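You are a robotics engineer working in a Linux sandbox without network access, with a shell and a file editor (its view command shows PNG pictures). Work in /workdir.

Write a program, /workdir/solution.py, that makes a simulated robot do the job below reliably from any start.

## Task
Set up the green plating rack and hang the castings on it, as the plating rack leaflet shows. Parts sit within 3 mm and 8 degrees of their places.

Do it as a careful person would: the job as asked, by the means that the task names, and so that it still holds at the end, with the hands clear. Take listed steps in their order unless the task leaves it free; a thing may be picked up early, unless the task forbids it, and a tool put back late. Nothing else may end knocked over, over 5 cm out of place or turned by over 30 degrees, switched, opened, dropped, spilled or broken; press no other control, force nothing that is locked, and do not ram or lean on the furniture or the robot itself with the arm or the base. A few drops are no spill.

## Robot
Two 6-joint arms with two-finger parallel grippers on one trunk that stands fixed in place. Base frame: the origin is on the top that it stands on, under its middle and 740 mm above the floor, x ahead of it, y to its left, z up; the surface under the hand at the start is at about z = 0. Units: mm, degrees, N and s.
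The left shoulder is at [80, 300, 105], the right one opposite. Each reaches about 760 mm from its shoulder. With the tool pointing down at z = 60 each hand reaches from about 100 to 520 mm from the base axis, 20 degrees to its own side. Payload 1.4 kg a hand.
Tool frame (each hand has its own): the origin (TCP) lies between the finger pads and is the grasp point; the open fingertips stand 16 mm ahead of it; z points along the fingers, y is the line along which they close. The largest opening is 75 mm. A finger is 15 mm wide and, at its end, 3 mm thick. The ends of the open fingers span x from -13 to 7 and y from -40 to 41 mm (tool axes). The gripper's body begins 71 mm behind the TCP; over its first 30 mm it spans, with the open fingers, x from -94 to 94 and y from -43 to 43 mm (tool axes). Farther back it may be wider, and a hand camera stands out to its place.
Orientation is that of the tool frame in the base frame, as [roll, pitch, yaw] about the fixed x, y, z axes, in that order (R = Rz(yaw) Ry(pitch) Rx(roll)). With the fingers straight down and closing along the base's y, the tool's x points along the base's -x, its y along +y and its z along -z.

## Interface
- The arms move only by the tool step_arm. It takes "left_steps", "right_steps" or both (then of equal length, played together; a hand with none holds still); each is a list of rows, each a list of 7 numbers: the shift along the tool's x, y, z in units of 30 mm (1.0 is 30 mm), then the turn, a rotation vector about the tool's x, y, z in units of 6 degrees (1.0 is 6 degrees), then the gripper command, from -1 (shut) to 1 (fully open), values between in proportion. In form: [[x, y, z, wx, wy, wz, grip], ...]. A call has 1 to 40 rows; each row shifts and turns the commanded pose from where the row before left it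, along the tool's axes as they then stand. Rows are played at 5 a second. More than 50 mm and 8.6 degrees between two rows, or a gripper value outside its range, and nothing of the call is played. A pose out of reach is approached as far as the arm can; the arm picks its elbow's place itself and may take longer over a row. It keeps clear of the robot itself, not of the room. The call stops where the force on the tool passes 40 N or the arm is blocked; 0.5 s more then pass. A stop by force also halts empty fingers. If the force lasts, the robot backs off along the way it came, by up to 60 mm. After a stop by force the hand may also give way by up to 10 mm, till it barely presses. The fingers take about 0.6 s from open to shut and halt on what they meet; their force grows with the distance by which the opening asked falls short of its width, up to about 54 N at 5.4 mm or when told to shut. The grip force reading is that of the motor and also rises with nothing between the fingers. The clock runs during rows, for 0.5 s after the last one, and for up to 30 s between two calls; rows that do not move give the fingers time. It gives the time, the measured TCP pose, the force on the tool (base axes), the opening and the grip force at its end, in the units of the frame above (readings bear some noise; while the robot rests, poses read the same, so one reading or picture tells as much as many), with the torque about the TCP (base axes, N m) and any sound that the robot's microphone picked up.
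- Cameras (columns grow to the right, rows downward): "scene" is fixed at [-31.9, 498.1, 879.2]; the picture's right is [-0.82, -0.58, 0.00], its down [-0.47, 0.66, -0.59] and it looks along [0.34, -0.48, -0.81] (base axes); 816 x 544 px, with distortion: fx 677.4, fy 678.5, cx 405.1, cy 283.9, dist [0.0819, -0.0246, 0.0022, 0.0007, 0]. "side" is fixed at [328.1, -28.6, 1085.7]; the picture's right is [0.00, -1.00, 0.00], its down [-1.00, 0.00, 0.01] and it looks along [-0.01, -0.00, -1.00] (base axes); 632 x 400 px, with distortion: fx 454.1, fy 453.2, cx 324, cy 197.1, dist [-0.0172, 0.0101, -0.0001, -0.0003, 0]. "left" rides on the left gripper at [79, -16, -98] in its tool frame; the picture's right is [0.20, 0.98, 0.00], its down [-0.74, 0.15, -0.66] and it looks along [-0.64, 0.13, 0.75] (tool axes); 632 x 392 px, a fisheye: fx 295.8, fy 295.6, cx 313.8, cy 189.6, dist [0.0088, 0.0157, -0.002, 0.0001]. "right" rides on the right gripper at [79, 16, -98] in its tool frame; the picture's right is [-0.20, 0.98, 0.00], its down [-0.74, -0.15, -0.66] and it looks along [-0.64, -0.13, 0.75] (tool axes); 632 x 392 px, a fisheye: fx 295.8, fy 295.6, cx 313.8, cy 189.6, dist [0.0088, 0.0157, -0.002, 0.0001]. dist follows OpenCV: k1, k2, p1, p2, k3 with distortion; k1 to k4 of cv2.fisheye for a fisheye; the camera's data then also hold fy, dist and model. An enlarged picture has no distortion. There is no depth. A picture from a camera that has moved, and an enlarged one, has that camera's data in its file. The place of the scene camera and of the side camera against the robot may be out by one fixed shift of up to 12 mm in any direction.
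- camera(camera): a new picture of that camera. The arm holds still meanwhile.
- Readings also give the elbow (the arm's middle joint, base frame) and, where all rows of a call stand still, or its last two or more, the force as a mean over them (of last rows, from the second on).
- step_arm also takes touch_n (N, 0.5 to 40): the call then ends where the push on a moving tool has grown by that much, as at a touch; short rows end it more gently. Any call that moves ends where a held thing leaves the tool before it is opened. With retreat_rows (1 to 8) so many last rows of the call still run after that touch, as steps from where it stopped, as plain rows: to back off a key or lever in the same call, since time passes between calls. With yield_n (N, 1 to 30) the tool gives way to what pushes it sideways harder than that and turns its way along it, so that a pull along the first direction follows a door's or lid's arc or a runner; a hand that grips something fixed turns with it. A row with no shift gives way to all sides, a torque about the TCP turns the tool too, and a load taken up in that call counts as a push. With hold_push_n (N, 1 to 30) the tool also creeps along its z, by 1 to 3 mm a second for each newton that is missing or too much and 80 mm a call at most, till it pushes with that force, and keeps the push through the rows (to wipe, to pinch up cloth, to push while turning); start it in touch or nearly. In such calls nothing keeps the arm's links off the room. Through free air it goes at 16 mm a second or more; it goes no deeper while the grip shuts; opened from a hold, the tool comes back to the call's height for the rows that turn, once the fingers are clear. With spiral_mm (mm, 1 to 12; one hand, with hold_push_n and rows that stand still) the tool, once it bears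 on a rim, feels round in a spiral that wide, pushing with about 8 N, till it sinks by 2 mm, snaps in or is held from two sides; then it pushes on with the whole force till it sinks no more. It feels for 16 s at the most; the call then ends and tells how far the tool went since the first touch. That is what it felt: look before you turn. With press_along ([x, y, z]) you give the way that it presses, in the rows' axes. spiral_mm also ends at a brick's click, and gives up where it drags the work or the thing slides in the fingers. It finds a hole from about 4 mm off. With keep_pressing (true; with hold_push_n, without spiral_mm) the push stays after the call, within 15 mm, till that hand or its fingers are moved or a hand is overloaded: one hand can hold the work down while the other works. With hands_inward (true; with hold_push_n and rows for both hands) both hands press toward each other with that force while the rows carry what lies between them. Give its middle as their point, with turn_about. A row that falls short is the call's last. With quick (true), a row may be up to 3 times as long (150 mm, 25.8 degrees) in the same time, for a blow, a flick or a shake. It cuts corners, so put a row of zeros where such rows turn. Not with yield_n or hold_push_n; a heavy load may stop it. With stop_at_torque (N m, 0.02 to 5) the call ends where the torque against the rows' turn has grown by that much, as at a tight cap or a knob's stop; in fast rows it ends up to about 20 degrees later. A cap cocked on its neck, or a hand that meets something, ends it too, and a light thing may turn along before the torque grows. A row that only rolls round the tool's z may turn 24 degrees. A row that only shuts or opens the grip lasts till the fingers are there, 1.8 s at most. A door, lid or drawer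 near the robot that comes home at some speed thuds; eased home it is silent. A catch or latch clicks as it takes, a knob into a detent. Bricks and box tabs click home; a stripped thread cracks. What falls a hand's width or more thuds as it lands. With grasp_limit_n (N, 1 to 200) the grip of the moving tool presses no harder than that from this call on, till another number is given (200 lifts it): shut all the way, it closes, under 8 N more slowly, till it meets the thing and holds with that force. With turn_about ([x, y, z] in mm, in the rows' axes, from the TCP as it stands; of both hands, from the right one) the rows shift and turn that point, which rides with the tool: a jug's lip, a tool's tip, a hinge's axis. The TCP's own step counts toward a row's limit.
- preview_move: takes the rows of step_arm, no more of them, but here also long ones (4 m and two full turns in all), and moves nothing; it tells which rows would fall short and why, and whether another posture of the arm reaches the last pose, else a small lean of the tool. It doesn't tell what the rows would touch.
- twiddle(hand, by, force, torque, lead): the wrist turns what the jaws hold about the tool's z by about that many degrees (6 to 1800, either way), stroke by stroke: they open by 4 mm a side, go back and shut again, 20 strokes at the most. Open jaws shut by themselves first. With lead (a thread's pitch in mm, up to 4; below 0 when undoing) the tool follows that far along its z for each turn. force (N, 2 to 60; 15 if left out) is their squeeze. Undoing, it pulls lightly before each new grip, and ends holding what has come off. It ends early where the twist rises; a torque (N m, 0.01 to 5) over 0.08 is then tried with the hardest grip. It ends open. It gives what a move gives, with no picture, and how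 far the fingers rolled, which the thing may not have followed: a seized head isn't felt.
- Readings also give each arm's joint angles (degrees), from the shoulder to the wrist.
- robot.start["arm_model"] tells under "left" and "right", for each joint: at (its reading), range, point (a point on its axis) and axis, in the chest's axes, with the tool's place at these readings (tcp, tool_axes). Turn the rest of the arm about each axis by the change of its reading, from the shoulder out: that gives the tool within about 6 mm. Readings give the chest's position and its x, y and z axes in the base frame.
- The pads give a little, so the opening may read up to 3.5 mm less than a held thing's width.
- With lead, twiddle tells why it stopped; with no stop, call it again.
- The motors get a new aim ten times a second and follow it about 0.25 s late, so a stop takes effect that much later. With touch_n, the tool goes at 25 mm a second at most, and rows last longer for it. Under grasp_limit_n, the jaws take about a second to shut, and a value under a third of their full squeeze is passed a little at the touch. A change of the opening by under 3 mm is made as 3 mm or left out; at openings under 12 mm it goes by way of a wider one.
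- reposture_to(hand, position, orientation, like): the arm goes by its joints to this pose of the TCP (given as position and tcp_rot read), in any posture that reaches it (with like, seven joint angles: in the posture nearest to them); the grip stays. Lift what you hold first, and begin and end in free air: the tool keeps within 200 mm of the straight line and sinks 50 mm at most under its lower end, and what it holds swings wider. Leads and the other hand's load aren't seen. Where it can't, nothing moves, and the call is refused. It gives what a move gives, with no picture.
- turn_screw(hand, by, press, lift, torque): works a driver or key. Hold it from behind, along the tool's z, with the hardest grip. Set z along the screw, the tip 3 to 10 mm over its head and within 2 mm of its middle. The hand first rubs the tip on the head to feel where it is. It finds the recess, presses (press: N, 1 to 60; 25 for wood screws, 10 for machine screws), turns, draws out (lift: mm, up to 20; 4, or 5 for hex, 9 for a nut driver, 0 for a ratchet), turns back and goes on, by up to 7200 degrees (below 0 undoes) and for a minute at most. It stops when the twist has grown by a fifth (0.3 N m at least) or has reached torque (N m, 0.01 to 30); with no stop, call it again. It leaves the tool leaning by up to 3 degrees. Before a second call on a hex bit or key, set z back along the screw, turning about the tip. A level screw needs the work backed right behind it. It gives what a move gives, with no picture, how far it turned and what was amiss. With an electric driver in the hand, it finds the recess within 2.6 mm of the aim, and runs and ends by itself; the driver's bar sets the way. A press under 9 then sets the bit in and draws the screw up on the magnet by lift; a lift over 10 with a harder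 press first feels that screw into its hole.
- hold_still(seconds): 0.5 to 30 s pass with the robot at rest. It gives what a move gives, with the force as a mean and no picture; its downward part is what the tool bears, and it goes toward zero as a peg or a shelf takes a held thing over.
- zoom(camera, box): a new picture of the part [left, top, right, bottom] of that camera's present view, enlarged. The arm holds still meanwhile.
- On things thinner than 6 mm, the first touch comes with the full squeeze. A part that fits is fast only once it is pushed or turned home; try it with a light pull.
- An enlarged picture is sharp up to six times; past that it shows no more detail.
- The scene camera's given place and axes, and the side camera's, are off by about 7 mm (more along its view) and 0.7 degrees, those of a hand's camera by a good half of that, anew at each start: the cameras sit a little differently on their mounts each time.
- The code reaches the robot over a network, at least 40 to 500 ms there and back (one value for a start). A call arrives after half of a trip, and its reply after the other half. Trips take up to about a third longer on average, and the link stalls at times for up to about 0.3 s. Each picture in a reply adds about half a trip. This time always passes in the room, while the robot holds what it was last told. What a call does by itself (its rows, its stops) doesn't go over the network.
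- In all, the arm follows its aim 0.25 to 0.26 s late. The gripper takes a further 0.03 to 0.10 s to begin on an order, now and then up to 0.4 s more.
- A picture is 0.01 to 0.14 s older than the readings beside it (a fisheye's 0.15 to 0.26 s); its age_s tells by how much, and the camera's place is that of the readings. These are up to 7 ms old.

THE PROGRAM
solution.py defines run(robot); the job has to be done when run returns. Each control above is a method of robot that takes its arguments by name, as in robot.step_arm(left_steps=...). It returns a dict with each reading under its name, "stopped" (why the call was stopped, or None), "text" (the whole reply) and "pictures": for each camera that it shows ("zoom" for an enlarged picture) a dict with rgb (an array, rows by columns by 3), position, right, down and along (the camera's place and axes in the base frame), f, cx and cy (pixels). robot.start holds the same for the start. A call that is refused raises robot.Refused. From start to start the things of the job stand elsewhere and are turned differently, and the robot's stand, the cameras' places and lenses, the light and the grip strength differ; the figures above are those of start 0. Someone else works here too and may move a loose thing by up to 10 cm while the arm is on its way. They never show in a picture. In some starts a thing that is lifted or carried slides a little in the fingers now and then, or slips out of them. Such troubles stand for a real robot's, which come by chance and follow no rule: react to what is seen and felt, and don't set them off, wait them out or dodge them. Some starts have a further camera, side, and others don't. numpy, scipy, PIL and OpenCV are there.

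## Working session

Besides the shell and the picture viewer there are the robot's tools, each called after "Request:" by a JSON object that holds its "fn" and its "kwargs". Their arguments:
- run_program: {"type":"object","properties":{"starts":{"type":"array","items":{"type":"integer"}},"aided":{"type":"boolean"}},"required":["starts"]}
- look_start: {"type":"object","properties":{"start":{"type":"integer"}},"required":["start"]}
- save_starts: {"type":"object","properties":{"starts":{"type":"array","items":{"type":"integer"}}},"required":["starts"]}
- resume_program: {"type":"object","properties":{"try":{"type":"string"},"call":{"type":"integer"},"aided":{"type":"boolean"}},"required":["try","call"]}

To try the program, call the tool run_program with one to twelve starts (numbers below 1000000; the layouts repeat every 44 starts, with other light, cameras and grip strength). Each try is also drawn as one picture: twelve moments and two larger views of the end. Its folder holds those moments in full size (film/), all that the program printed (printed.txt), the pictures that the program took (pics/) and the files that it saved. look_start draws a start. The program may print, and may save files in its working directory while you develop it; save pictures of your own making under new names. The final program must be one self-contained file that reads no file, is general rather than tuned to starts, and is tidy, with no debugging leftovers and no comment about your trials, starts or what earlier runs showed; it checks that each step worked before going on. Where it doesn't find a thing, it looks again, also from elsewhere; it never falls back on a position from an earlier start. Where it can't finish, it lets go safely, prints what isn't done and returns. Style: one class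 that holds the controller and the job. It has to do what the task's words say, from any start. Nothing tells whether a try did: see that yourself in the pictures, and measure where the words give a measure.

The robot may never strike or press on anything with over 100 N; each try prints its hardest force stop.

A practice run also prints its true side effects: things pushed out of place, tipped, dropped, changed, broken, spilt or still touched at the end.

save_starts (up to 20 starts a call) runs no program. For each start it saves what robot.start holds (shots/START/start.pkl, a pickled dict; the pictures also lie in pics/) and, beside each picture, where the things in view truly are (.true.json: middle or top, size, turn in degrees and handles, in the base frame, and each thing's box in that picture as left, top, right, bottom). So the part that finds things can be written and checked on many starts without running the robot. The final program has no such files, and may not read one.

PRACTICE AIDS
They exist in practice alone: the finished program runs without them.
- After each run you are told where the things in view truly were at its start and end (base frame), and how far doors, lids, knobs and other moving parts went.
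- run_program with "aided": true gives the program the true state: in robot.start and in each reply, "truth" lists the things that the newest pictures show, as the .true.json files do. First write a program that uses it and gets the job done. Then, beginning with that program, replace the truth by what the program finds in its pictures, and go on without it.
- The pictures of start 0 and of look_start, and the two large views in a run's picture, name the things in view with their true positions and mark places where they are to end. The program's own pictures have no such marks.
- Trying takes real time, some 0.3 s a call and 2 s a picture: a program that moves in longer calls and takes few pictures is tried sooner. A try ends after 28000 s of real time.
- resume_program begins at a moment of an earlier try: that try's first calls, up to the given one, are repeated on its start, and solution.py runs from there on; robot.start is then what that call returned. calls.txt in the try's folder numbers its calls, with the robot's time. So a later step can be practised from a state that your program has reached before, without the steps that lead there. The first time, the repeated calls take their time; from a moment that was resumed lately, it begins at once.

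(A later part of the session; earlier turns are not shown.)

```bash
cd /workdir; grep -n "def green_line" -A58 src/p2.py; grep -n "def find_fallen_bar" -A22 src/p4.py; grep -n "def depths_in_rack" -B3 -A8 src/p1.py; python3 v.py r72.16 s530 v109 v110 v111 v112 v113 v114
```

```text
282:def green_line(views, masks, rack):
283-    """A pose whose y runs along the bar's length, reaching over the rack, that has the most unexplained green."""
284-    greens = [tint(view, 'green') > .1 for view in views]
285-    ballots = [cv2.GaussianBlur(np.float32((3 * green - 2) * (hidden == 0)), (0, 0), 1.2)
286-               + cv2.GaussianBlur(np.float32(green), (0, 0), 3.) / 4 for green, hidden in zip(greens, masks)]
287-
288-    def votes(points):
289-        return sum(sample(ballot, project(view, apply(rack, points))) for view, ballot in zip(views, ballots))
290-
291-    cells = np.mgrid[-130:130:4., -170:170:4., 4:230:4.].transpose(1, 2, 3, 0)
292-    cells = np.vstack([layer[votes(layer) > 1.8] for layer in cells] + [[0, 0, 0], UP])
293-    a, b = np.random.default_rng(0).choice(cells, (2, 3000))
294-    lines = a[:, None] + unit(b - a)[:, None] * np.arange(-232, 233, 4)[:, None]
295-    tally, over = (ndimage.uniform_filter1d(np.float32(values), 57, mode='constant') for values in (
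296-        np.where(lines[..., 2] > 0, votes(lines), -4), (abs(lines) < PLATE)[..., :2].all(-1)))
297-    tally *= (over > .05) * (norm(b - a, axis=1)[:, None] > 40)
298-    line, middle = np.unravel_index(tally.argmax(), tally.shape)
299-    x, y, z = unit(b - a)[line]
300-    pose = frame(*lines[line, middle], rz=np.degrees(np.arctan2(-x, y))) @ frame(rx=np.degrees(np.arcsin(z)))
301-    return rack @ pose if tally.max() > .25 * len(views) else None
302-
303-
304-def fallen_bar(views, masks, rack):
305-    """The fit for a bar that lies anyhow in the rack or on it; None if these views show none."""
306-    line = green_line(views, masks, rack)
307-    if line is None:
308-        return None
309-
310-    def refined(shape, pose, sigmas):
311-        rough = joint_fit(views, masks, shape, pose, spread(sigmas), (8, 6, 4))
312-        return joint_fit(views, masks, shape, rough.pose, spread(sigmas))
313-
314-    def prongs_show(pose):
315-        return sum(support(view, SHAPES['prongs'], pose, hidden) + prong_tips_show(view, pose, hidden) / 2
316-                   for view, hidden in zip(views, masks))
317-
318-    bodies = [refined(SHAPES['bar'], line @ frame(ry=roll), [3, 4, 3, 1.5, 12, 1.5]) for roll in range(0, 180, 20)]
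319-    body = max(bodies, key=lambda found: found.score)
320-    poses = [body.pose @ frame(y=shift, rz=turn) @ frame(ry=roll)
321-             for shift in np.arange(-18, 19, 2) for turn in (0, 180) for roll in (0, 180)]
322-    found = refined(CLOSE_UPS['bar'], max(poses, key=prongs_show), [1, 2, 1, .5, 4, .5])
323-    return found if found.score > .65 else None
324-
325-
326-def rack_guesses(view, unseen=0.):
327-    """Level poses at which the rack's frame covers the most green; what the robot hides counts as `unseen`."""
328-    blur = 4 * view.f / max(250, norm(view.pose[:3, 3] - [350, 0, 100]))
329-    green = cv2.resize((tint(view, 'green') > .12).astype(np.uint8), None, fx=.5, fy=.5)
330-    green = cv2.morphologyEx(green, cv2.MORPH_TOPHAT, np.ones((2 * int(2.5 * blur) + 1,) * 2, np.uint8))
331-    nearness = np.exp(-np.square(cv2.distanceTransform(1 - green, cv2.DIST_L2, 3) / blur))
332-    nearness = np.pad(np.maximum(nearness, unseen * cv2.resize(view.hidden, green.shape[::-1])), 1)
333-    places = np.mgrid[150:600:9., -500:500:9., 0:1].reshape(3, -1).T
334-    to_camera, guesses = inv(view.pose), []
335-    for yaw in range(0, 360, 6):
336-        points = apply(to_camera @ frame(rz=yaw), SHAPES['frame'].balls[::7, :3])
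337-        at = pixels(view, points + (places @ to_camera[:3, :3].T)[:, None]) / 2 + 1.5
338-        at = np.clip(at, 0, np.subtract(nearness.shape[::-1], 1)).astype(int)
339-        score = nearness[at[..., 1], at[..., 0]].mean(1)
340-        guesses.append((score.max(), frame(*places[score.argmax()], rz=yaw)))
432:    def find_fallen_bar(self):
433-        """Looks for a lost bar in the rack, where it may lie anyhow or have dropped into its pockets."""
434-        views = self.views_all_round()[::-1]
435-        masks = [self.masked(view) for view in views]
436-        found = len(views) > 1 and self.missing('bar') and fallen_bar(views, masks, self.rack.pose)
437-        self.bar_lost = bool(found)
438-        if found:
439-            self.note('bar', found.pose)
440-            bar = self.fallen = self.things[-1]
441-            bar.on_rack = inv(self.rack.pose) @ found.pose
442-            for seat in self.seats[:len(POCKETS)]:
443-                if not seat.thing and (abs(twist(inv(seat.pose) @ bar.on_rack)) < [3, 3, 3, 2, 10, 2]).all():
444-                    bar.seat, seat.thing, self.fallen, self.bar_lost = seat, bar, None, False
445-
446-    def clutter_at(self, point):
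447-        """How deep a point lies within things that are not the job's."""
448-        cell = np.round((point[:2] - MAP_LOW) / MAP_CELL).astype(int)
449-        return self.clutter_depth[tuple(cell)] if ((cell >= 0) & (cell < self.clutter_depth.shape)).all() else np.inf
450-
451-    def seen_cells(self, masks):
452-        return np.any([sample(np.uint8(mask), project(view, MAP_CELLS)) > 0
453-                       for view, mask in zip(self.overviews, masks)], 0)
454-
177-    return norm(np.maximum(outside, 0), axis=-1) + np.minimum(outside.max(-1), 0)
178-
179-
180:def depths_in_rack(pose):
181-    """How deep the points of a bar, at this pose in the rack's frame, lie within the frame's hull."""
182-    return -(apply(pose, SHAPES['bar'].balls[:, :3]) @ RACK_HULL[:, :3].T + RACK_HULL[:, 3]).max(1)
183-
184-
185-def gap_to(shape, pose, balls, enough):
186-    """The least distance from the balls to a shape, or `enough` where it is more."""
187-    points = (balls[:, :3] - pose[:3, 3]) @ pose[:3, :3]
188-    near = box_distance(points - shape.middle, shape.half) - balls[:, 3] < enough + shape.half.max() / 5
```

View /workdir/m.png

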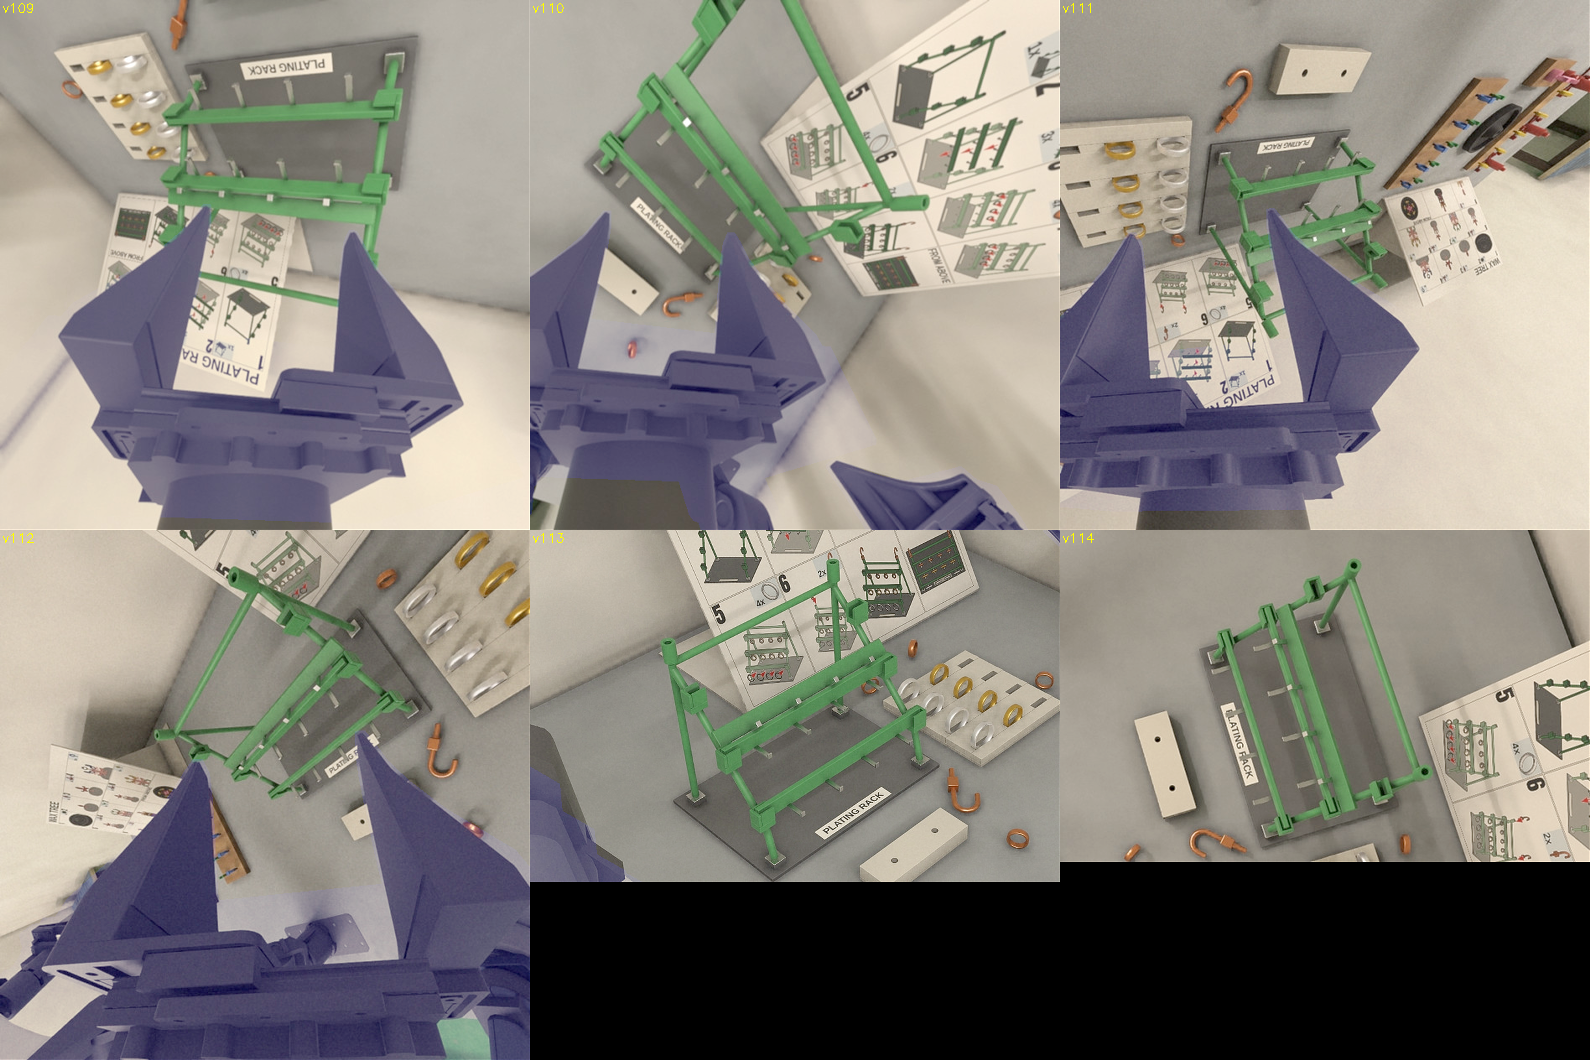

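```bash
cd /workdir; grep -n "def masked" -A14 src/p4.py | head -40; cat > g3.py <<'E'
from v import *
import dv
def groups(D):
    F=D['fits'];G=[]
    for i,f in enumerate(F):
        if f['who']=='gauged_view' and D['obs'][f['v']]['name']=='scene' and all(x['who']=='sight_rack' for x in F[i-3:i]):
            a=i-1
            while F[a]['who']=='sight_rack': a-=1
            if F[a]['who']!='check_rack': continue
            b=i
            while F[b]['who']=='gauged_view': b+=1
            G.append(list({x['v']:x for x in F[a+1:b]}.values()))
    return G
def views(D,j,g):
    V=[]
    for f in g:
        v=getview(D,f['v']);v.pose=j.rack.pose@inv(f['pose'])@f['cam'];V.append(v)
    return V[::-1]
if __name__=='__main__':
  D=load('72.16');j=job(D)
  for g in groups(D):
    V=views(D,j,g);M=[j.masked(v) for v in V];l=green_line(V,M,j.rack.pose);R=inv(j.rack.pose)
    f=fallen_bar(V,M,j.rack.pose)
    print([v.id for v in V],l is not None and apply(R@l,[[0,-115,0],[0,115,0]]).round().ravel(),f and (f.score,twist(R@f.pose).round()))
  show([over(v,[(SHAPES['frame'],j.rack.pose)],400,hidden=m) for v,m in zip(V,M)][:4],4)
E
python3 g3.py
```

```text
63:    def masked(self, view, *shown, margin=2):
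64-        """What the robot and the known things, other than tray, block and those `shown`, cover in a view."""
65-        mask = np.zeros_like(view.hidden)
66-        for thing in self.things:
67-            if SHAPES[thing.kind].colour != 'pale' and all(thing is not x for x in shown):
68-                paint(view, SHAPES[thing.kind].hulls, thing.pose, mask)
69-        return grown(mask, margin) | view.hidden
70-
71:    def masked_for(self, view, part):
72-        """What hides a part in a view, or would be taken for it."""
73-        mask, colour = np.zeros_like(view.hidden), SHAPES[part.kind].colour
74-        for thing in self.things:
75-            if thing is not part:
76-                shape = SHAPES[thing.kind]
77-                alike = colour == shape.colour or {colour, shape.colour} == {'copper', 'gold'}
78-                paint(view, shape.hulls, thing.pose, mask, None if alike else part.pose[:3, 3])
79-        return grown(mask, 2) | view.hidden
80-
81-    def carry_along(self):
82-        """Brings up to date the poses of the rack, of what is on it and of what the hands hold."""
83-        self.rack.pose = frame(*self.errors[-3:-1], rz=self.errors[-1])
84-        for thing in self.things:
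85-            if thing.seat or thing is self.fallen:
[74, 73, 72, 71, 70, 69] [   2. -117.  136.    2.  113.  136.] (np.float64(0.692090395480226), array([   1.,  -19.,  130., -164.,   -0.,   74.]))
[94, 93, 92, 91, 90, 89] [   7.  109.  127.    1. -121.  133.] None
[114, 113, 112, 111, 110, 109] [   2. -121.  127.    2.  109.  138.] None
```

View /workdir/m.png

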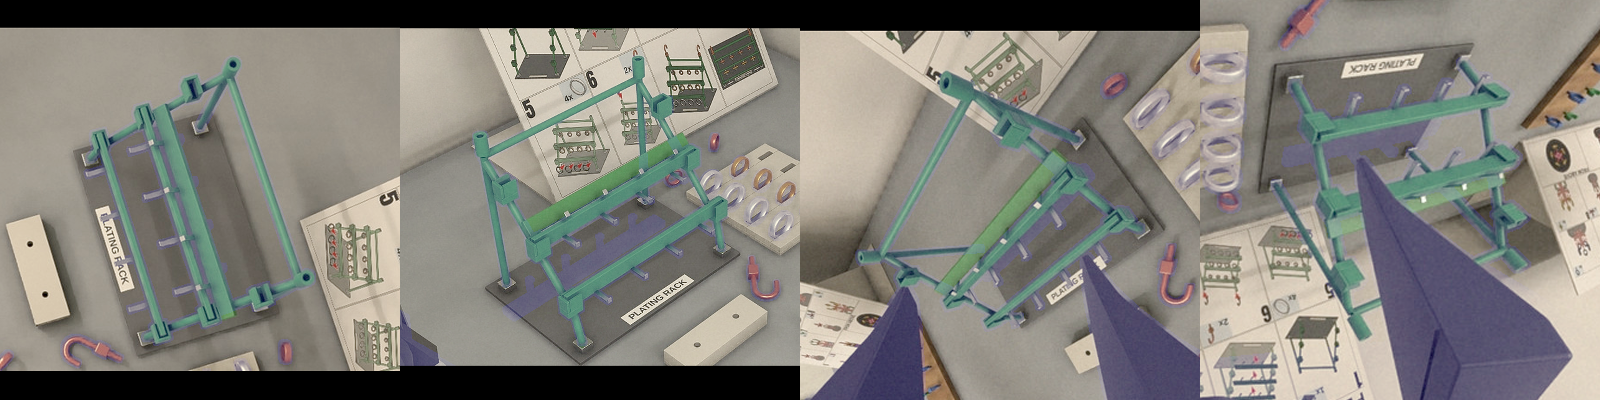

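```bash
cd /workdir; cat > g4.py <<'E'
from g3 import *
import dv
_jf=dv.joint_fit;S=[]
def jf(*a,**k):
    r=_jf(*a,**k);S.append(r);return r
dv.joint_fit=jf
ns='ns' in sys.argv
for c in [a for a in sys.argv[1:] if a[0].isdigit()]:
  D=load(c);j=job(D);j.things=[t for t in j.things if t.seat or t.kind!='bar']
  P=[m[1] for m in D['mv'] if m[0]=='fallen']
  k=int(next(l for l in open(rundir(c)+'/log.txt') if 'DROP' in l).split('DROP')[1].split()[0])
  j.things=[t for t in j.things if t.kind!='bar' or any(t.seat is s for s in j.seats[:k])]
  for n,g in enumerate(groups(D)):
    V=[v for v in views(D,j,g) if not(ns and v.name=='side')];M=[j.masked(v) for v in V];R=inv(j.rack.pose);S.clear()
    f=fallen_bar(V,M,j.rack.pose)
    e=lambda p:(apply(p,[[0,-115,0],[0,115,0]]).round().ravel().astype(int),p[:3,0].round(1))
    print(c,len(V),bool(f),*(('%.2f'%S[-1].score,*e(R@S[-1].pose)) if S else ()),'|',*(e(P[n]) if n<len(P) else ()),flush=True)
    if 'v' in sys.argv: print('   ',[('%.2f'%r.score,r.count) for r in S[1::2]])
E
python3 g4.py v 72.16
```

```text
72.16 6 True 0.71 [   1   96  131    1 -134  130] [ 0.7  0.  -0.8] | [   1  105  130    1 -125  129] [ 0.7  0.  -0.7]
    [('0.98', 591), ('0.98', 586), ('0.98', 585), ('0.98', 584), ('0.98', 584), ('0.94', 559), ('0.93', 544), ('0.92', 534), ('0.79', 635), ('0.71', 755)]
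72.16 6 True 0.80 [   1   97  130    1 -133  130] [ 0.7  0.  -0.7] | [   1  111  130    1 -119  130] [ 0.7  0.  -0.7]
    [('0.98', 628), ('0.98', 588), ('0.98', 586), ('0.98', 585), ('0.98', 586), ('0.96', 577), ('0.93', 560), ('0.92', 564), ('0.97', 548), ('0.80', 750)]
72.16 6 False 0.61 [   2 -138  130    1   92  130] [-0.7 -0.   0.7] |
    [('0.97', 617), ('0.69', 695), ('0.92', 498), ('0.92', 493), ('0.94', 473), ('0.95', 488), ('0.98', 530), ('0.98', 583), ('0.98', 596), ('0.61', 1067)]
```

```bash
cd /workdir; cut -c1-250 f1.py; grep -n "def paint" -A16 src/p2.py; grep -n "prongs\|CLOSE_UPS\|^PRONGS" src/p1.py | cut -c1-170; grep -n "def edge_response" -A22 src/p2.py
```

```text
from ff import *
ims=[];R={};NS='ns' in sys.argv
for c in [a for a in sys.argv[1:] if a!='ns'] or CASES:
    j=case(c);V=[v for v in j.vv[::-1] if not(NS and v.name=='side')];M=[j.masked(v) for v in V];t=time.time();l=green_line(V,M,j.rack.pose);t1=time.time()
    if l is None: print(c,'none');continue
    f=fallen_bar(V,M,l);m=apply(f.pose,[-11,0,0]);T=min(j.truth,key=lambda t:norm(t['centre']-m));R[c]=f.pose
    ps=lambda pose:[round(sum(support(v,SHAPES['prongs'],pose,h) for v,h in zip(V,M)),1),round(sum(prong_tips_show(v,pose,h) for v,h in zip(V,M)),1)]
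    print(c,'sc %.2f n%d'%(f.score,f.count),'err',(m-T['centre']).round(),'%.0f+%.0fs'%(t1-t,time.time()-t1),np.array([ps(f.pose@frame(rz=a)@frame(ry=b)) for a in(0,180) for b in(0,180)]).T.ravel())
    ims+=[over(v,[(CLOSE_UPS['bar'],f.pose)],260,hidden=h,txt=c) for v,h in list(zip(V,M))[:2]]
show(ims,6)
if not sys.argv[1:]: pickle.dump(R,open('fallen.pkl','wb'))
39:def paint(view, hulls, pose=np.eye(4), mask=None, before=None):
40-    """Marks the pixels that these hulls cover, optionally only with what is nearer than the point `before`."""
41-    mask = np.zeros(view.rgb.shape[:2], np.uint8) if mask is None else mask
42-    limit = np.array([0, 0, 1e5]) if before is None else apply(inv(view.pose), before)
43-    for hull in apply(inv(view.pose) @ pose, hulls):
44-        hull = clipped(hull, hull[:, 2] - 15)
45-        hull = clipped(hull, (limit - hull) @ limit)
46-        if len(hull):
47-            corners = (8 * pixels(view, hull)).round().astype(np.int32)
48-            cv2.fillConvexPoly(mask, cv2.convexHull(corners), 1, cv2.LINE_8, 3)
49-    return mask
50-
51-
52-def grown(mask, by):
53-    return cv2.dilate(mask, np.ones((2 * int(by) + 1,) * 2, np.uint8))
54-
55-
71:PRONGS = (-78., -26., 26., 78.)
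92:def bar_shape(with_body, with_prongs):
93:    """Origin in its middle, y along it, prongs toward -x; with the edges of its green body, its bare prongs or both."""
95:    prongs = [brick([-25, y - 2.5, -9], [end, y + 2.5, top], 1.5, .2)
97:    for piece in body * (not with_body) + prongs * (not with_prongs):
99:    shape = union(body + prongs, 'green', -3.1, .27 * with_prongs)
125:SHAPES = {'frame': rack_shape(), 'bar': bar_shape(True, False), 'prongs': bar_shape(False, True), 'hook': hook_shape(),
131:CLOSE_UPS = {**SHAPES, 'bar': bar_shape(True, True)}
83:def edge_response(view, shape, points, at, normals):
84-    """The same for the edges at these points of a shape."""
85-    response, bare = colour_response(view, shape.colour, at, normals), points[:, 0] < shape.coloured_from
86-    if bare.any():
87-        response[bare] = colour_response(view, 'silver', at[bare], normals[bare])
88-    return response
89-
90-
91-def outline(view, shape, pose, hidden):
92-    """The visible points of a shape's outline: in its own frame, as pixels, with their outward normals."""
93-    to_camera = inv(view.pose) @ pose
94-    edges = np.vstack([shape.edges, shape.edges])
95-    rays = unit(edges[:, :3] - inv(to_camera)[:3, 3])
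96-    normals = unit(np.cross(edges[:, 3:6], rays)) * np.repeat([[1], [-1]], len(shape.edges), 0)
97-    keep = np.ones(len(edges), bool)
98-    for limit in (edges[:, 6:9], edges[:, 9:12]):
99-        glancing = shape.sheen * (edges[:, 12] > .4) * ((rays * limit).sum(1) > 0) * (abs(limit[:, 0]) < .5)
100-        keep &= (normals * limit).sum(1) >= glancing
101-    points = (edges[:, :3] + normals * edges[:, 12:])[keep]
102-    normals = unit(normals[keep] @ to_camera[:2, :3].T)
103-    local = apply(to_camera, points)
104-    at = pixels(view, local)
105-    keep = np.nonzero((local[:, 2] > 20) & (at > 5).all(1) & (at < np.subtract(hidden.shape[::-1], 6)).all(1))[0]
```

```bash
cd /workdir; cat > g5.py <<'E'
from g3 import *
import ff
C=[]
R0=pickle.load(open('fallen.pkl','rb'))
for c in R0:
    j=ff.case(c);V=j.vv[::-1];C.append((c,V,j.things,j.rack.pose,R0[c]))
for c in ('72.16','72.10','72.36','72.3','72.8','72.4','72.6','72.9'):
  D=load(c);j=job(D);P=[m[1] for m in D['mv'] if m[0]=='fallen']
  k=int(next(l for l in open(rundir(c)+'/log.txt') if 'DROP' in l).split('DROP')[1].split()[0])
  j.things=[t for t in j.things if t.kind!='bar' or any(t.seat is s for s in j.seats[:k])]
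  for n,g in enumerate(groups(D)):
    if c=='72.16': T=P[1]
    elif n<len(P): T=P[n]
    else: continue
    C.append((f'{c}.{n}',views(D,j,g),j.things,j.rack.pose,j.rack.pose@T))
O=[]
for c,V,things,rack,T in C:
    j.things=things;M=[j.masked(v) for v in V];line=green_line(V,M,rack)
    def refined(shape, pose, sigmas):
        rough = joint_fit(V,M, shape, pose, spread(sigmas), (8, 6, 4))
        return joint_fit(V,M, shape, rough.pose, spread(sigmas))
    b=max([refined(SHAPES['bar'], line @ frame(ry=roll), [3, 4, 3, 1.5, 12, 1.5]) for roll in range(0, 180, 20)],key=lambda f:f.score)
    print(c,'%.2f'%b.score,b.count,apply(inv(T),b.pose[:3,3]).round(),apply(inv(T),line[:3,3]).round(),flush=True)
    for v in V: v.cache={};v.rgb=cv2.imencode('.jpg',v.rgb,[1,97,cv2.IMWRITE_JPEG_SAMPLING_FACTOR,cv2.IMWRITE_JPEG_SAMPLING_FACTOR_444])[1]
    O.append((c,V,things,rack,T,b))
pickle.dump(O,open('/tmp/fc.pkl','wb'))
E
python3 g5.py; ls -la /tmp/fc.pkl
```

```text
70.0 0.98 1246 [-0. -0.  1.] [-0. -2.  0.]
71.3 0.85 881 [0. 0. 1.] [-0.  3. -7.]
71.8 0.97 869 [-0. -0. -0.] [-0. -3. -4.]
71.16 0.98 594 [ 0. -0. -0.] [-1. -0. -1.]
71.36 0.95 1203 [0. 0. 0.] [ 0.  1. -2.]
71.4 0.89 744 [ 0. -0.  0.] [ 0. -0. -1.]
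71.6 0.92 1039 [ 0. -1.  0.] [ 0. -3. -2.]
71.9 0.98 487 [ 0. -0.  0.] [ 5. -4. -3.]
71.10 0.99 866 [0. 0. 0.] [1. 2. 1.]
71.11 0.99 1283 [-0. -0.  1.] [ 1. -0. -2.]
72.16.0 0.98 584 [-0. -2. -0.] [-1. -2. -1.]
72.16.1 0.98 588 [-0.  0. -0.] [ 4.  2. -3.]
72.16.2 0.98 596 [-0.  0. -0.] [-2. -2. -3.]
72.10.0 0.98 476 [-0. -0.  0.] [ 4.  1. -0.]
72.10.1 0.98 481 [-0. -0.  0.] [-3. -3. -4.]
72.10.2 0.98 525 [-0. -0.  0.] [3. 0. 2.]
72.10.3 0.98 507 [-0. -0.  0.] [ 4.  0. -0.]
72.10.4 0.98 515 [-0. -0.  0.] [ 1.  1. -3.]
72.10.5 0.98 634 [0. 0. 0.] [-0.  2. -1.]
72.36.0 0.91 1186 [-0.  0.  0.] [ 2. -1. -2.]
72.36.1 0.93 844 [ 0.  0. -0.] [-1.  4. -3.]
72.3.0 0.97 856 [-0. -0. -0.] [-9.  1.  2.]
72.8.0 0.97 723 [ 0. -0. -0.] [ 1. -2.  1.]
72.4.0 0.92 809 [ 0. -0.  0.] [-1. -3. -5.]
72.6.0 0.94 1034 [ 0.  0. -0.] [-5. -3.  4.]
-rw-r--r-- 1 agent agent 78899127 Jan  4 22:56 /tmp/fc.pkl
```

```bash
cd /workdir; cat > g6.py <<'E'
from g3 import *
j=object.__new__(PlatingRackJob)
for c,V,things,rack,T,b in pickle.load(open('/tmp/fc.pkl','rb')):
    for v in V: v.rgb=cv2.imdecode(v.rgb,1)
    j.things=things;row=[]
    base=min((b.pose@frame(rz=t)@frame(ry=r) for t in (0,180) for r in (0,180)),key=lambda p:norm(p-T))
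    def front(v):
        m=np.zeros_like(v.hidden)
        for t in things: paint(v,SHAPES[t.kind].hulls,t.pose,m,b.pose[:3,3]+15*unit((v.pose-b.pose)[:3,3]))
        return grown(m,2)|v.hidden
    for M in ([j.masked(v) for v in V],[v.hidden for v in V],[front(v) for v in V]):
        ps=lambda pose:sum(support(v,SHAPES['prongs'],pose,h)+prong_tips_show(v,pose,h)/2 for v,h in zip(V,M) if v.name!='side')
        s=[max(ps(base@frame(y=y,rz=t)@frame(ry=r)) for y in (-3,-1.5,0,1.5,3)) for t in (0,180) for r in (0,180)]
        row.append('%.1f:%+.1f'%(s[0],s[0]-max(s[1:])))
    print(c,*row,flush=True)
E
python3 g6.py
```

```text
70.0 9.1:+4.2 9.2:+3.9 9.2:+4.2
71.3 9.6:+5.9 9.4:+5.2 9.6:+5.9
71.8 7.5:+3.1 8.4:+3.2 7.3:+2.8
71.16 6.6:+1.6 6.3:-3.6 6.3:-3.4
71.36 7.3:+2.5 6.9:+2.0 7.3:+2.5
71.4 7.5:+3.3 7.2:+2.4 7.5:+3.3
71.6 8.7:+3.8 8.7:+3.4 8.6:+3.4
71.9 5.7:+1.4 6.1:-1.0 5.7:-1.6
71.10 8.8:+4.0 9.0:+3.7 9.0:+3.7
71.11 9.1:+4.1 8.8:+4.0 9.1:+4.1
72.16.0 6.3:+0.7 6.2:-2.8 6.2:-1.5
72.16.1 5.9:+0.7 6.0:-3.8 6.0:-3.4
72.16.2 4.3:-2.7 6.0:-3.8 6.0:-3.4
72.10.0 5.8:+1.7 5.7:-0.4 5.7:-0.6
72.10.1 5.7:+1.6 5.6:-0.4 5.6:-0.6
72.10.2 5.1:+0.7 5.1:-1.8 5.1:-1.8
72.10.3 5.9:+1.6 5.9:-0.3 5.9:+0.4
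72.10.4 6.0:+1.7 5.9:-0.3 5.9:-0.4
72.10.5 6.8:+3.5 6.4:+3.0 7.0:+3.6
72.36.0 7.4:+2.4 7.2:+2.1 7.4:+2.4
72.36.1 6.9:+3.0 8.1:+3.7 7.0:+2.9
72.3.0 2.6:-2.2 4.5:-2.2 4.5:-2.1
72.8.0 8.8:+3.6 7.7:+2.7 8.7:+3.6
72.4.0 8.5:+4.8 8.4:+3.6 8.7:+4.9
72.6.0 9.2:+4.4 9.2:+4.0 9.2:+4.4
```

```bash
cd /workdir; cat > g7.py <<'E'
from g3 import *
import ff
j=object.__new__(PlatingRackJob);ims=[]
for c,V,things,rack,T,b in pickle.load(open('/tmp/fc.pkl','rb')):
    if c not in('71.16','71.9','72.16.2','72.10.0','72.3.0'): continue
    for v in V: v.rgb=cv2.imdecode(v.rgb,1)
    ps=lambda pose:np.array([[support(v,SHAPES['prongs'],pose,v.hidden),prong_tips_show(v,pose,v.hidden)/2] for v in V]).sum(0)
    P=[max((b.pose@frame(y=y,rz=t)@frame(ry=r) for y in (-3,-1.5,0,1.5,3)),key=lambda p:ps(p).sum()) for t in (0,180) for r in (0,180)]
    print(c,[(round(np.degrees(np.arccos(p[2,2]))),(inv(rack)@p)[:3,0].round(1).tolist(),ps(p).round(1).tolist()) for p in P])
    if c[1]=='1': print('   truth',min(ff.case(c).truth,key=lambda t:norm(t['centre']-apply(T,[-11,0,0])))['tilt'])
    p=max(P,key=lambda p:ps(p).sum())
    if c[1]=='2': ims+=[over(v,[(SHAPES['prongs'],p)],400,txt=c) for v in V[-5:-1]]
show(ims,4)
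E
python3 g7.py
```

```text
71.16 [(136, [0.7, 0.0, -0.7], [9.3, -1.9]), (44, [-0.7, -0.0, 0.7], [6.0, 0.0]), (136, [-0.7, -0.0, 0.7], [5.3, 0.0]), (44, [0.7, 0.0, -0.7], [10.6, 0.8])]
   truth 43
71.9 [(137, [0.7, 0.0, -0.7], [5.3, -1.6]), (43, [-0.7, -0.0, 0.7], [5.7, 0.0]), (137, [-0.7, -0.0, 0.7], [7.9, 0.0]), (43, [0.7, 0.0, -0.7], [8.7, -1.1])]
   truth 138
72.16.2 [(136, [0.7, 0.0, -0.7], [8.8, -1.9]), (44, [-0.7, -0.0, 0.7], [6.1, 0.0]), (136, [-0.7, -0.0, 0.7], [7.3, 0.0]), (44, [0.7, 0.0, -0.7], [10.5, 0.8])]
72.10.0 [(137, [0.7, 0.0, -0.7], [5.2, -1.7]), (43, [-0.7, -0.0, 0.7], [6.2, 0.0]), (137, [-0.7, -0.0, 0.7], [7.7, 0.0]), (43, [0.7, 0.0, -0.7], [6.7, -1.1])]
72.3.0 [(119, [0.5, -0.0, -0.9], [5.7, -1.3]), (61, [-0.5, 0.0, 0.9], [4.5, 0.0]), (119, [-0.5, 0.0, 0.9], [6.5, 0.0]), (61, [0.5, -0.0, -0.9], [7.9, -0.9])]
```

View /workdir/m.png

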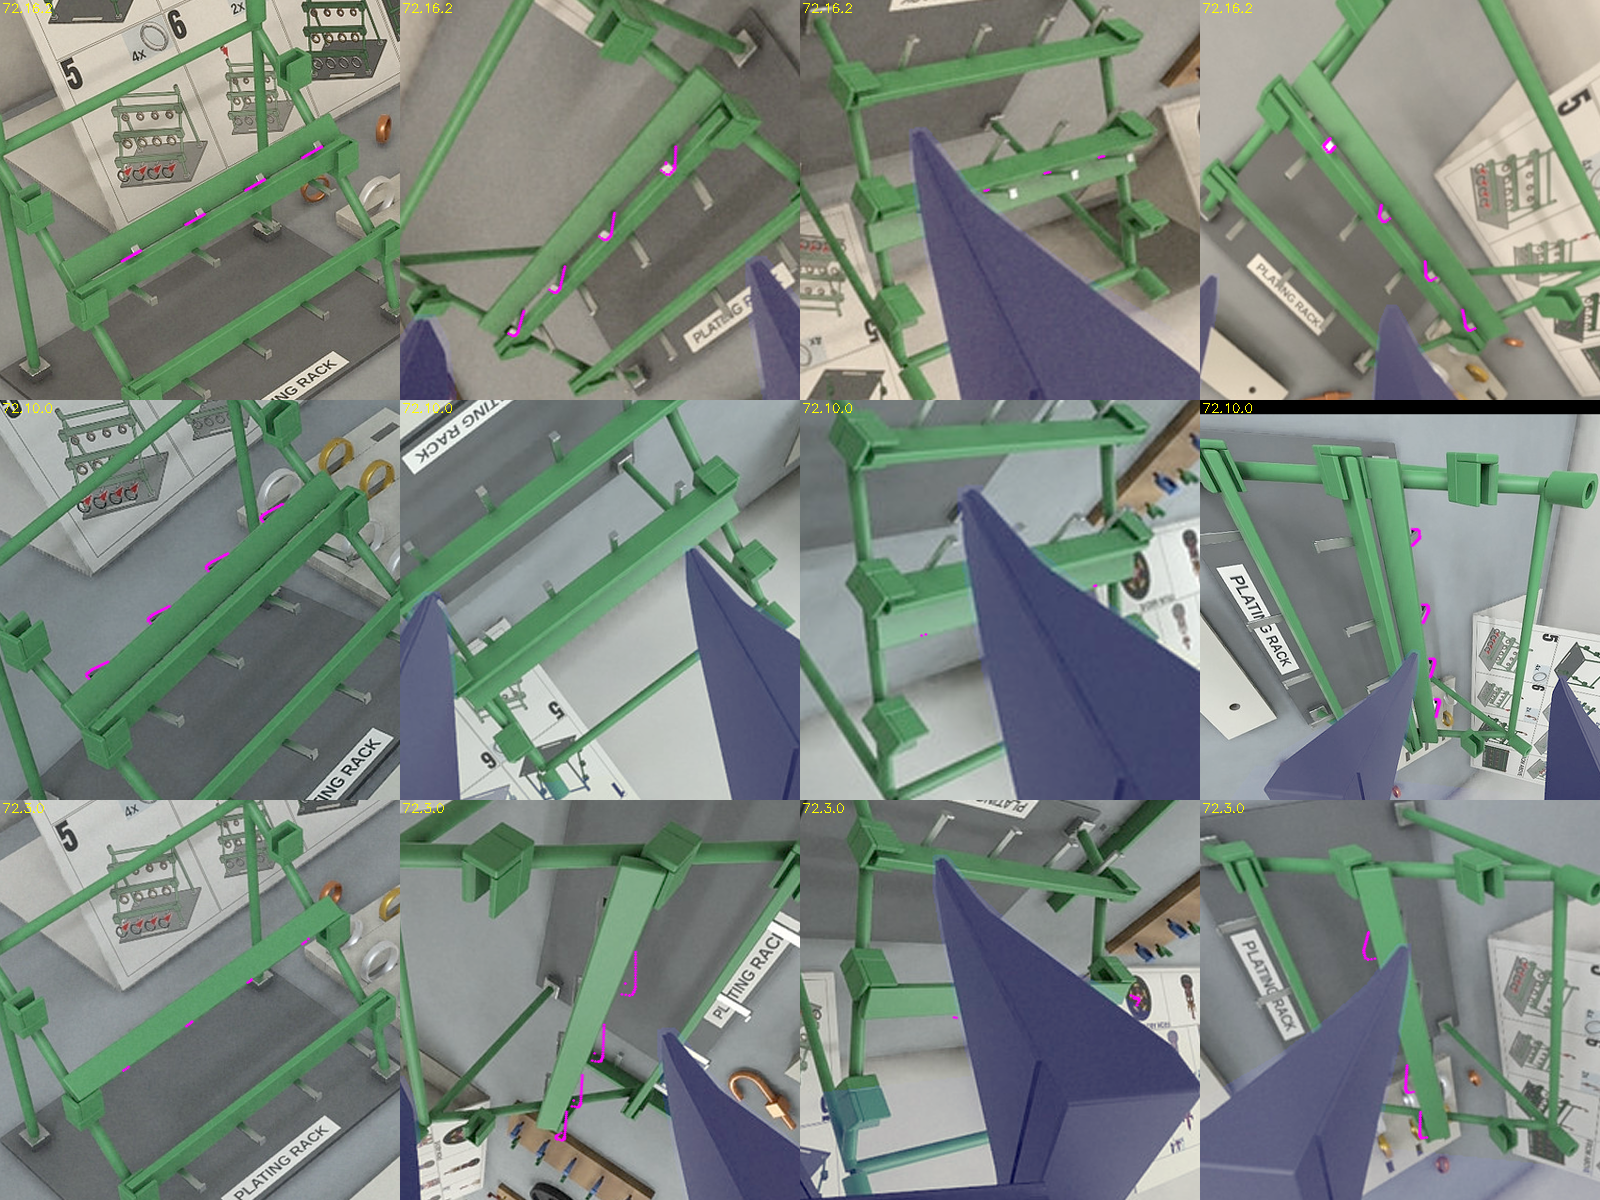

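```bash
cd /workdir; cat > e1.py <<'E'
from ed import rep, span
span('''    def refined(shape, pose, sigmas):
        rough = joint_fit''','def rack_guesses','''    def refined(pose, cov=spread([3, 4, 3, 1.5, 12, 1.5])):
        rough = joint_fit(views, masks, SHAPES['bar'], pose, cov, (8, 6, 4))
        return joint_fit(views, masks, SHAPES['bar'], rough.pose, cov)

    def prongs_show(pose):
        return sum(support(view, SHAPES['prongs'], pose, view.hidden) + 2 * prong_tips_show(view, pose, view.hidden)
                   for view in views)

    body = max((refined(line @ frame(ry=roll)) for roll in range(0, 180, 20)), key=lambda found: found.score)
    poses = [body.pose @ frame(y=shift, rz=turn) @ frame(ry=roll)
             for shift in (0, -1.5, 1.5) for turn in (0, 180) for roll in (0, 180)]
    return max(poses, key=prongs_show) if body.score > .72 else None


''')
rep('"""The fit for a bar that lies anyhow','"""The pose of a bar that lies anyhow')
rep('''        found = len(views) > 1 and self.missing('bar') and fallen_bar(views, masks, self.rack.pose)
        self.bar_lost = bool(found)
        if found:
            self.note('bar', found.pose)
            bar = self.fallen = self.things[-1]
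            bar.on_rack = inv(self.rack.pose) @ found.pose
''','''        pose = fallen_bar(views, masks, self.rack.pose) if len(views) > 1 and self.missing('bar') else None
        self.bar_lost = pose is not None
        if self.bar_lost:
            self.note('bar', pose)
            bar = self.fallen = self.things[-1]
            bar.on_rack = inv(self.rack.pose) @ pose
''')
E
python3 e1.py; cat > g6.py <<'E'
from g3 import *
import ff
j=object.__new__(PlatingRackJob)
for c,V,things,rack,T,b in pickle.load(open('/tmp/fc.pkl','rb')):
    for v in V: v.rgb=cv2.imdecode(v.rgb,1)
    j.things=things;V=[v for v in V if v.name!='side'];p=fallen_bar(V,[j.masked(v) for v in V],rack)
    if p is None: print(c,None);continue
    ps=lambda pose:sum(support(v,SHAPES['prongs'],pose,v.hidden)+2*prong_tips_show(v,pose,v.hidden) for v in V)
    s=[max(ps(p@frame(y=y,rz=t)@frame(ry=r)) for y in (-1.5,0,1.5)) for t in (0,180) for r in (0,180)]
    print(c,twist(inv(T)@p).round().astype(int),'%+.1f'%(s[0]-max(s[1:])),round(np.degrees(np.arccos(p[2,2]))),c[1]<'2' and min(ff.case(c).truth,key=lambda t:norm(t['centre']-apply(T,[-11,0,0])))['tilt'],flush=True)
E
python3 g6.py
```

```text
70.0 [0 0 0 0 3 0] +4.1 177 180
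71.3 [ 0  0  1  0 -2  0] +5.3 138 139
71.8 [0 0 0 0 4 0] +1.6 81 82
71.16 [   0    0    0 -180    0    6] +6.6 43 43
71.36 [ 0  0  0  0 -2  0] +2.1 88 90
71.4 [0 0 0 0 2 0] +2.1 91 89
71.6 [ 0 -1  0  0  1  0] +4.4 115 113
71.9 [  0   0   0 180   0   4] +0.1 39 138
71.10 [ 0  0  0  0 -3  0] +3.8 50 0
71.11 [0 0 1 0 0 0] +4.0 3 0
72.16.0 [   0   -3    0 -180    0   -3] +7.6 45 False
72.16.1 [   0    0    0 -180    0   -5] +5.9 46 False
72.16.2 [   0    0    0 -180    0   -3] +5.5 45 False
72.10.0 [ 0  2  0  0 -5  0] +2.1 143 False
72.10.1 [  0   2   0 180   0   2] +0.4 40 False
72.10.2 [  0  -2   0 180   0   5] +1.1 46 False
72.10.3 [  0  -2   0 180   0  -6] +0.2 45 False
72.10.4 [  0  -2   0 180   0  -2] +0.3 43 False
72.10.5 [ 0  0  0  0 -2  0] +3.2 93 False
72.36.0 [ 0  1  0  0 -6  0] +2.1 83 False
72.36.1 [ 0  0  0  0 -1  0] +3.9 114 False
72.3.0 [  0   2   0   0 -18   0] +2.2 67 False
72.8.0 [ 0  1  0  0 -3  0] +2.8 136 False
72.4.0 [0 0 0 0 0 0] +4.4 93 False
72.6.0 [0 0 0 0 0 0] +2.0 49 False
```

```bash
cd /workdir; cat > e1.py <<'E'
from ed import rep, span
span('def bar_grasp(roll','def likenesses','''def bar_grasp(roll, lean, pad_z, along, end, aside, tilt):
    """A grasp from any side of a bar, by its corners if that is not square with it.

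    `level` is the like tool pose for setting the bar down, and `by_faces` describes the grasp once the bar has rolled.
    """
    at, square = (frame(0, end * along, ry=side) @ frame(rz=-90 * end) for side in (roll, 90 * round(roll / 90)))
    cost = abs(along) / 30 + abs(tilt - 10) / 20 + abs(aside) / 4 + abs(lean) / 7 + 3 * (roll % 90 != 0)
    way = grasp(at, tilt, 1, pad_z, abs(at[:3, 1]) @ [6, 0, 18], cost, frame(y=aside, rx=lean))
    return Bag(**vars(way), level=grasp(square, np.clip(tilt, -10, 15), 1, 14, way.width, cost).pose,
               by_faces=(180 * round(roll / 180), 0, pad_z, along, end, 0, tilt))


@functools.lru_cache
def salvage_grasps():
    """The grasps for a bar that has fallen into the rack."""
    sides = [(roll, lean, 12.5) for roll in (0, 180) for lean in (0, -22, 22)]
    sides += [(90, 0, 13), (-90, 0, 13.7), (-90, -12, 14.5), (-90, 12, 14.5)]
    sides += [(roll, 0, 9.5) for roll in (50, 130, -130, -50)]
    spots = list(itertools.product((0, 52, -52, 102, -102), (1, -1), (0, -4, 4), range(-75, 91, 15)))
    return [bar_grasp(*side, *spot) for side in sides for spot in spots]


''')
span('''    def salvage(self):''','''        elif bars := [seat''','''    def take_fallen(self, arm, grasp, plan):
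        """Closes a hand on the fallen bar, and draws it out of the frame."""
        self.tries.append(Bag(kind='bar', arm=arm, grasp=grasp, at=self.fallen.pose[:3, 3]))
        self.set_grip(arm, grasp.width + SPARE_OPENING[True])
        try:
            self.pick(arm, self.fallen, grasp, plan)
        except Setback:  # it may have rolled from its corners on to its faces
            grasp = bar_grasp(*grasp.by_faces)
            if not (arm.held and abs(arm.opening - grasp.width) < 2):
                raise
            arm.hold, arm.width = inv(grasp.pose), grasp.width
            plan = self.escape(arm) or plan
        arm.first_hold = inv(grasp.level)
        self.draw_out(arm, plan.way)
        for _ in range(3):  # it may have turned in the fingers and so be partly inside still
            if depths_in_rack(inv(self.rack.pose) @ self.fallen.pose).max() > 0 and (out := self.escape(arm)):
                self.draw_out(arm, out.way)

    def salvage(self):
        """Sets the fallen bar on the table, or else the highest of the seated bars that may shut it in."""
        if plan := self.best_salvage():
            arm = plan.arm
            self.take_fallen(arm, plan.grasp, plan)
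''')
rep('''            seat.attempts += 3
''','''            seat.attempts += 3
            self.bar_lost = seat.kind == 'bar'
''')
E
python3 e1.py; sed -i 's/MAXBAD=12;ATTEMPTS=8/MAXBAD=12/' t9.py; ./mk.sh t9.py; python3 f4.py 71.16 71.8 2>&1 | tail -5; python3 wrap.py
```

```text
2827 solution.py
71.16 True 17s (r,(-130,52,1,-4,15),5,13.8), via b
71.8 True 15s (l,(0,-102,-1,0,0),24,12.4), via b
```

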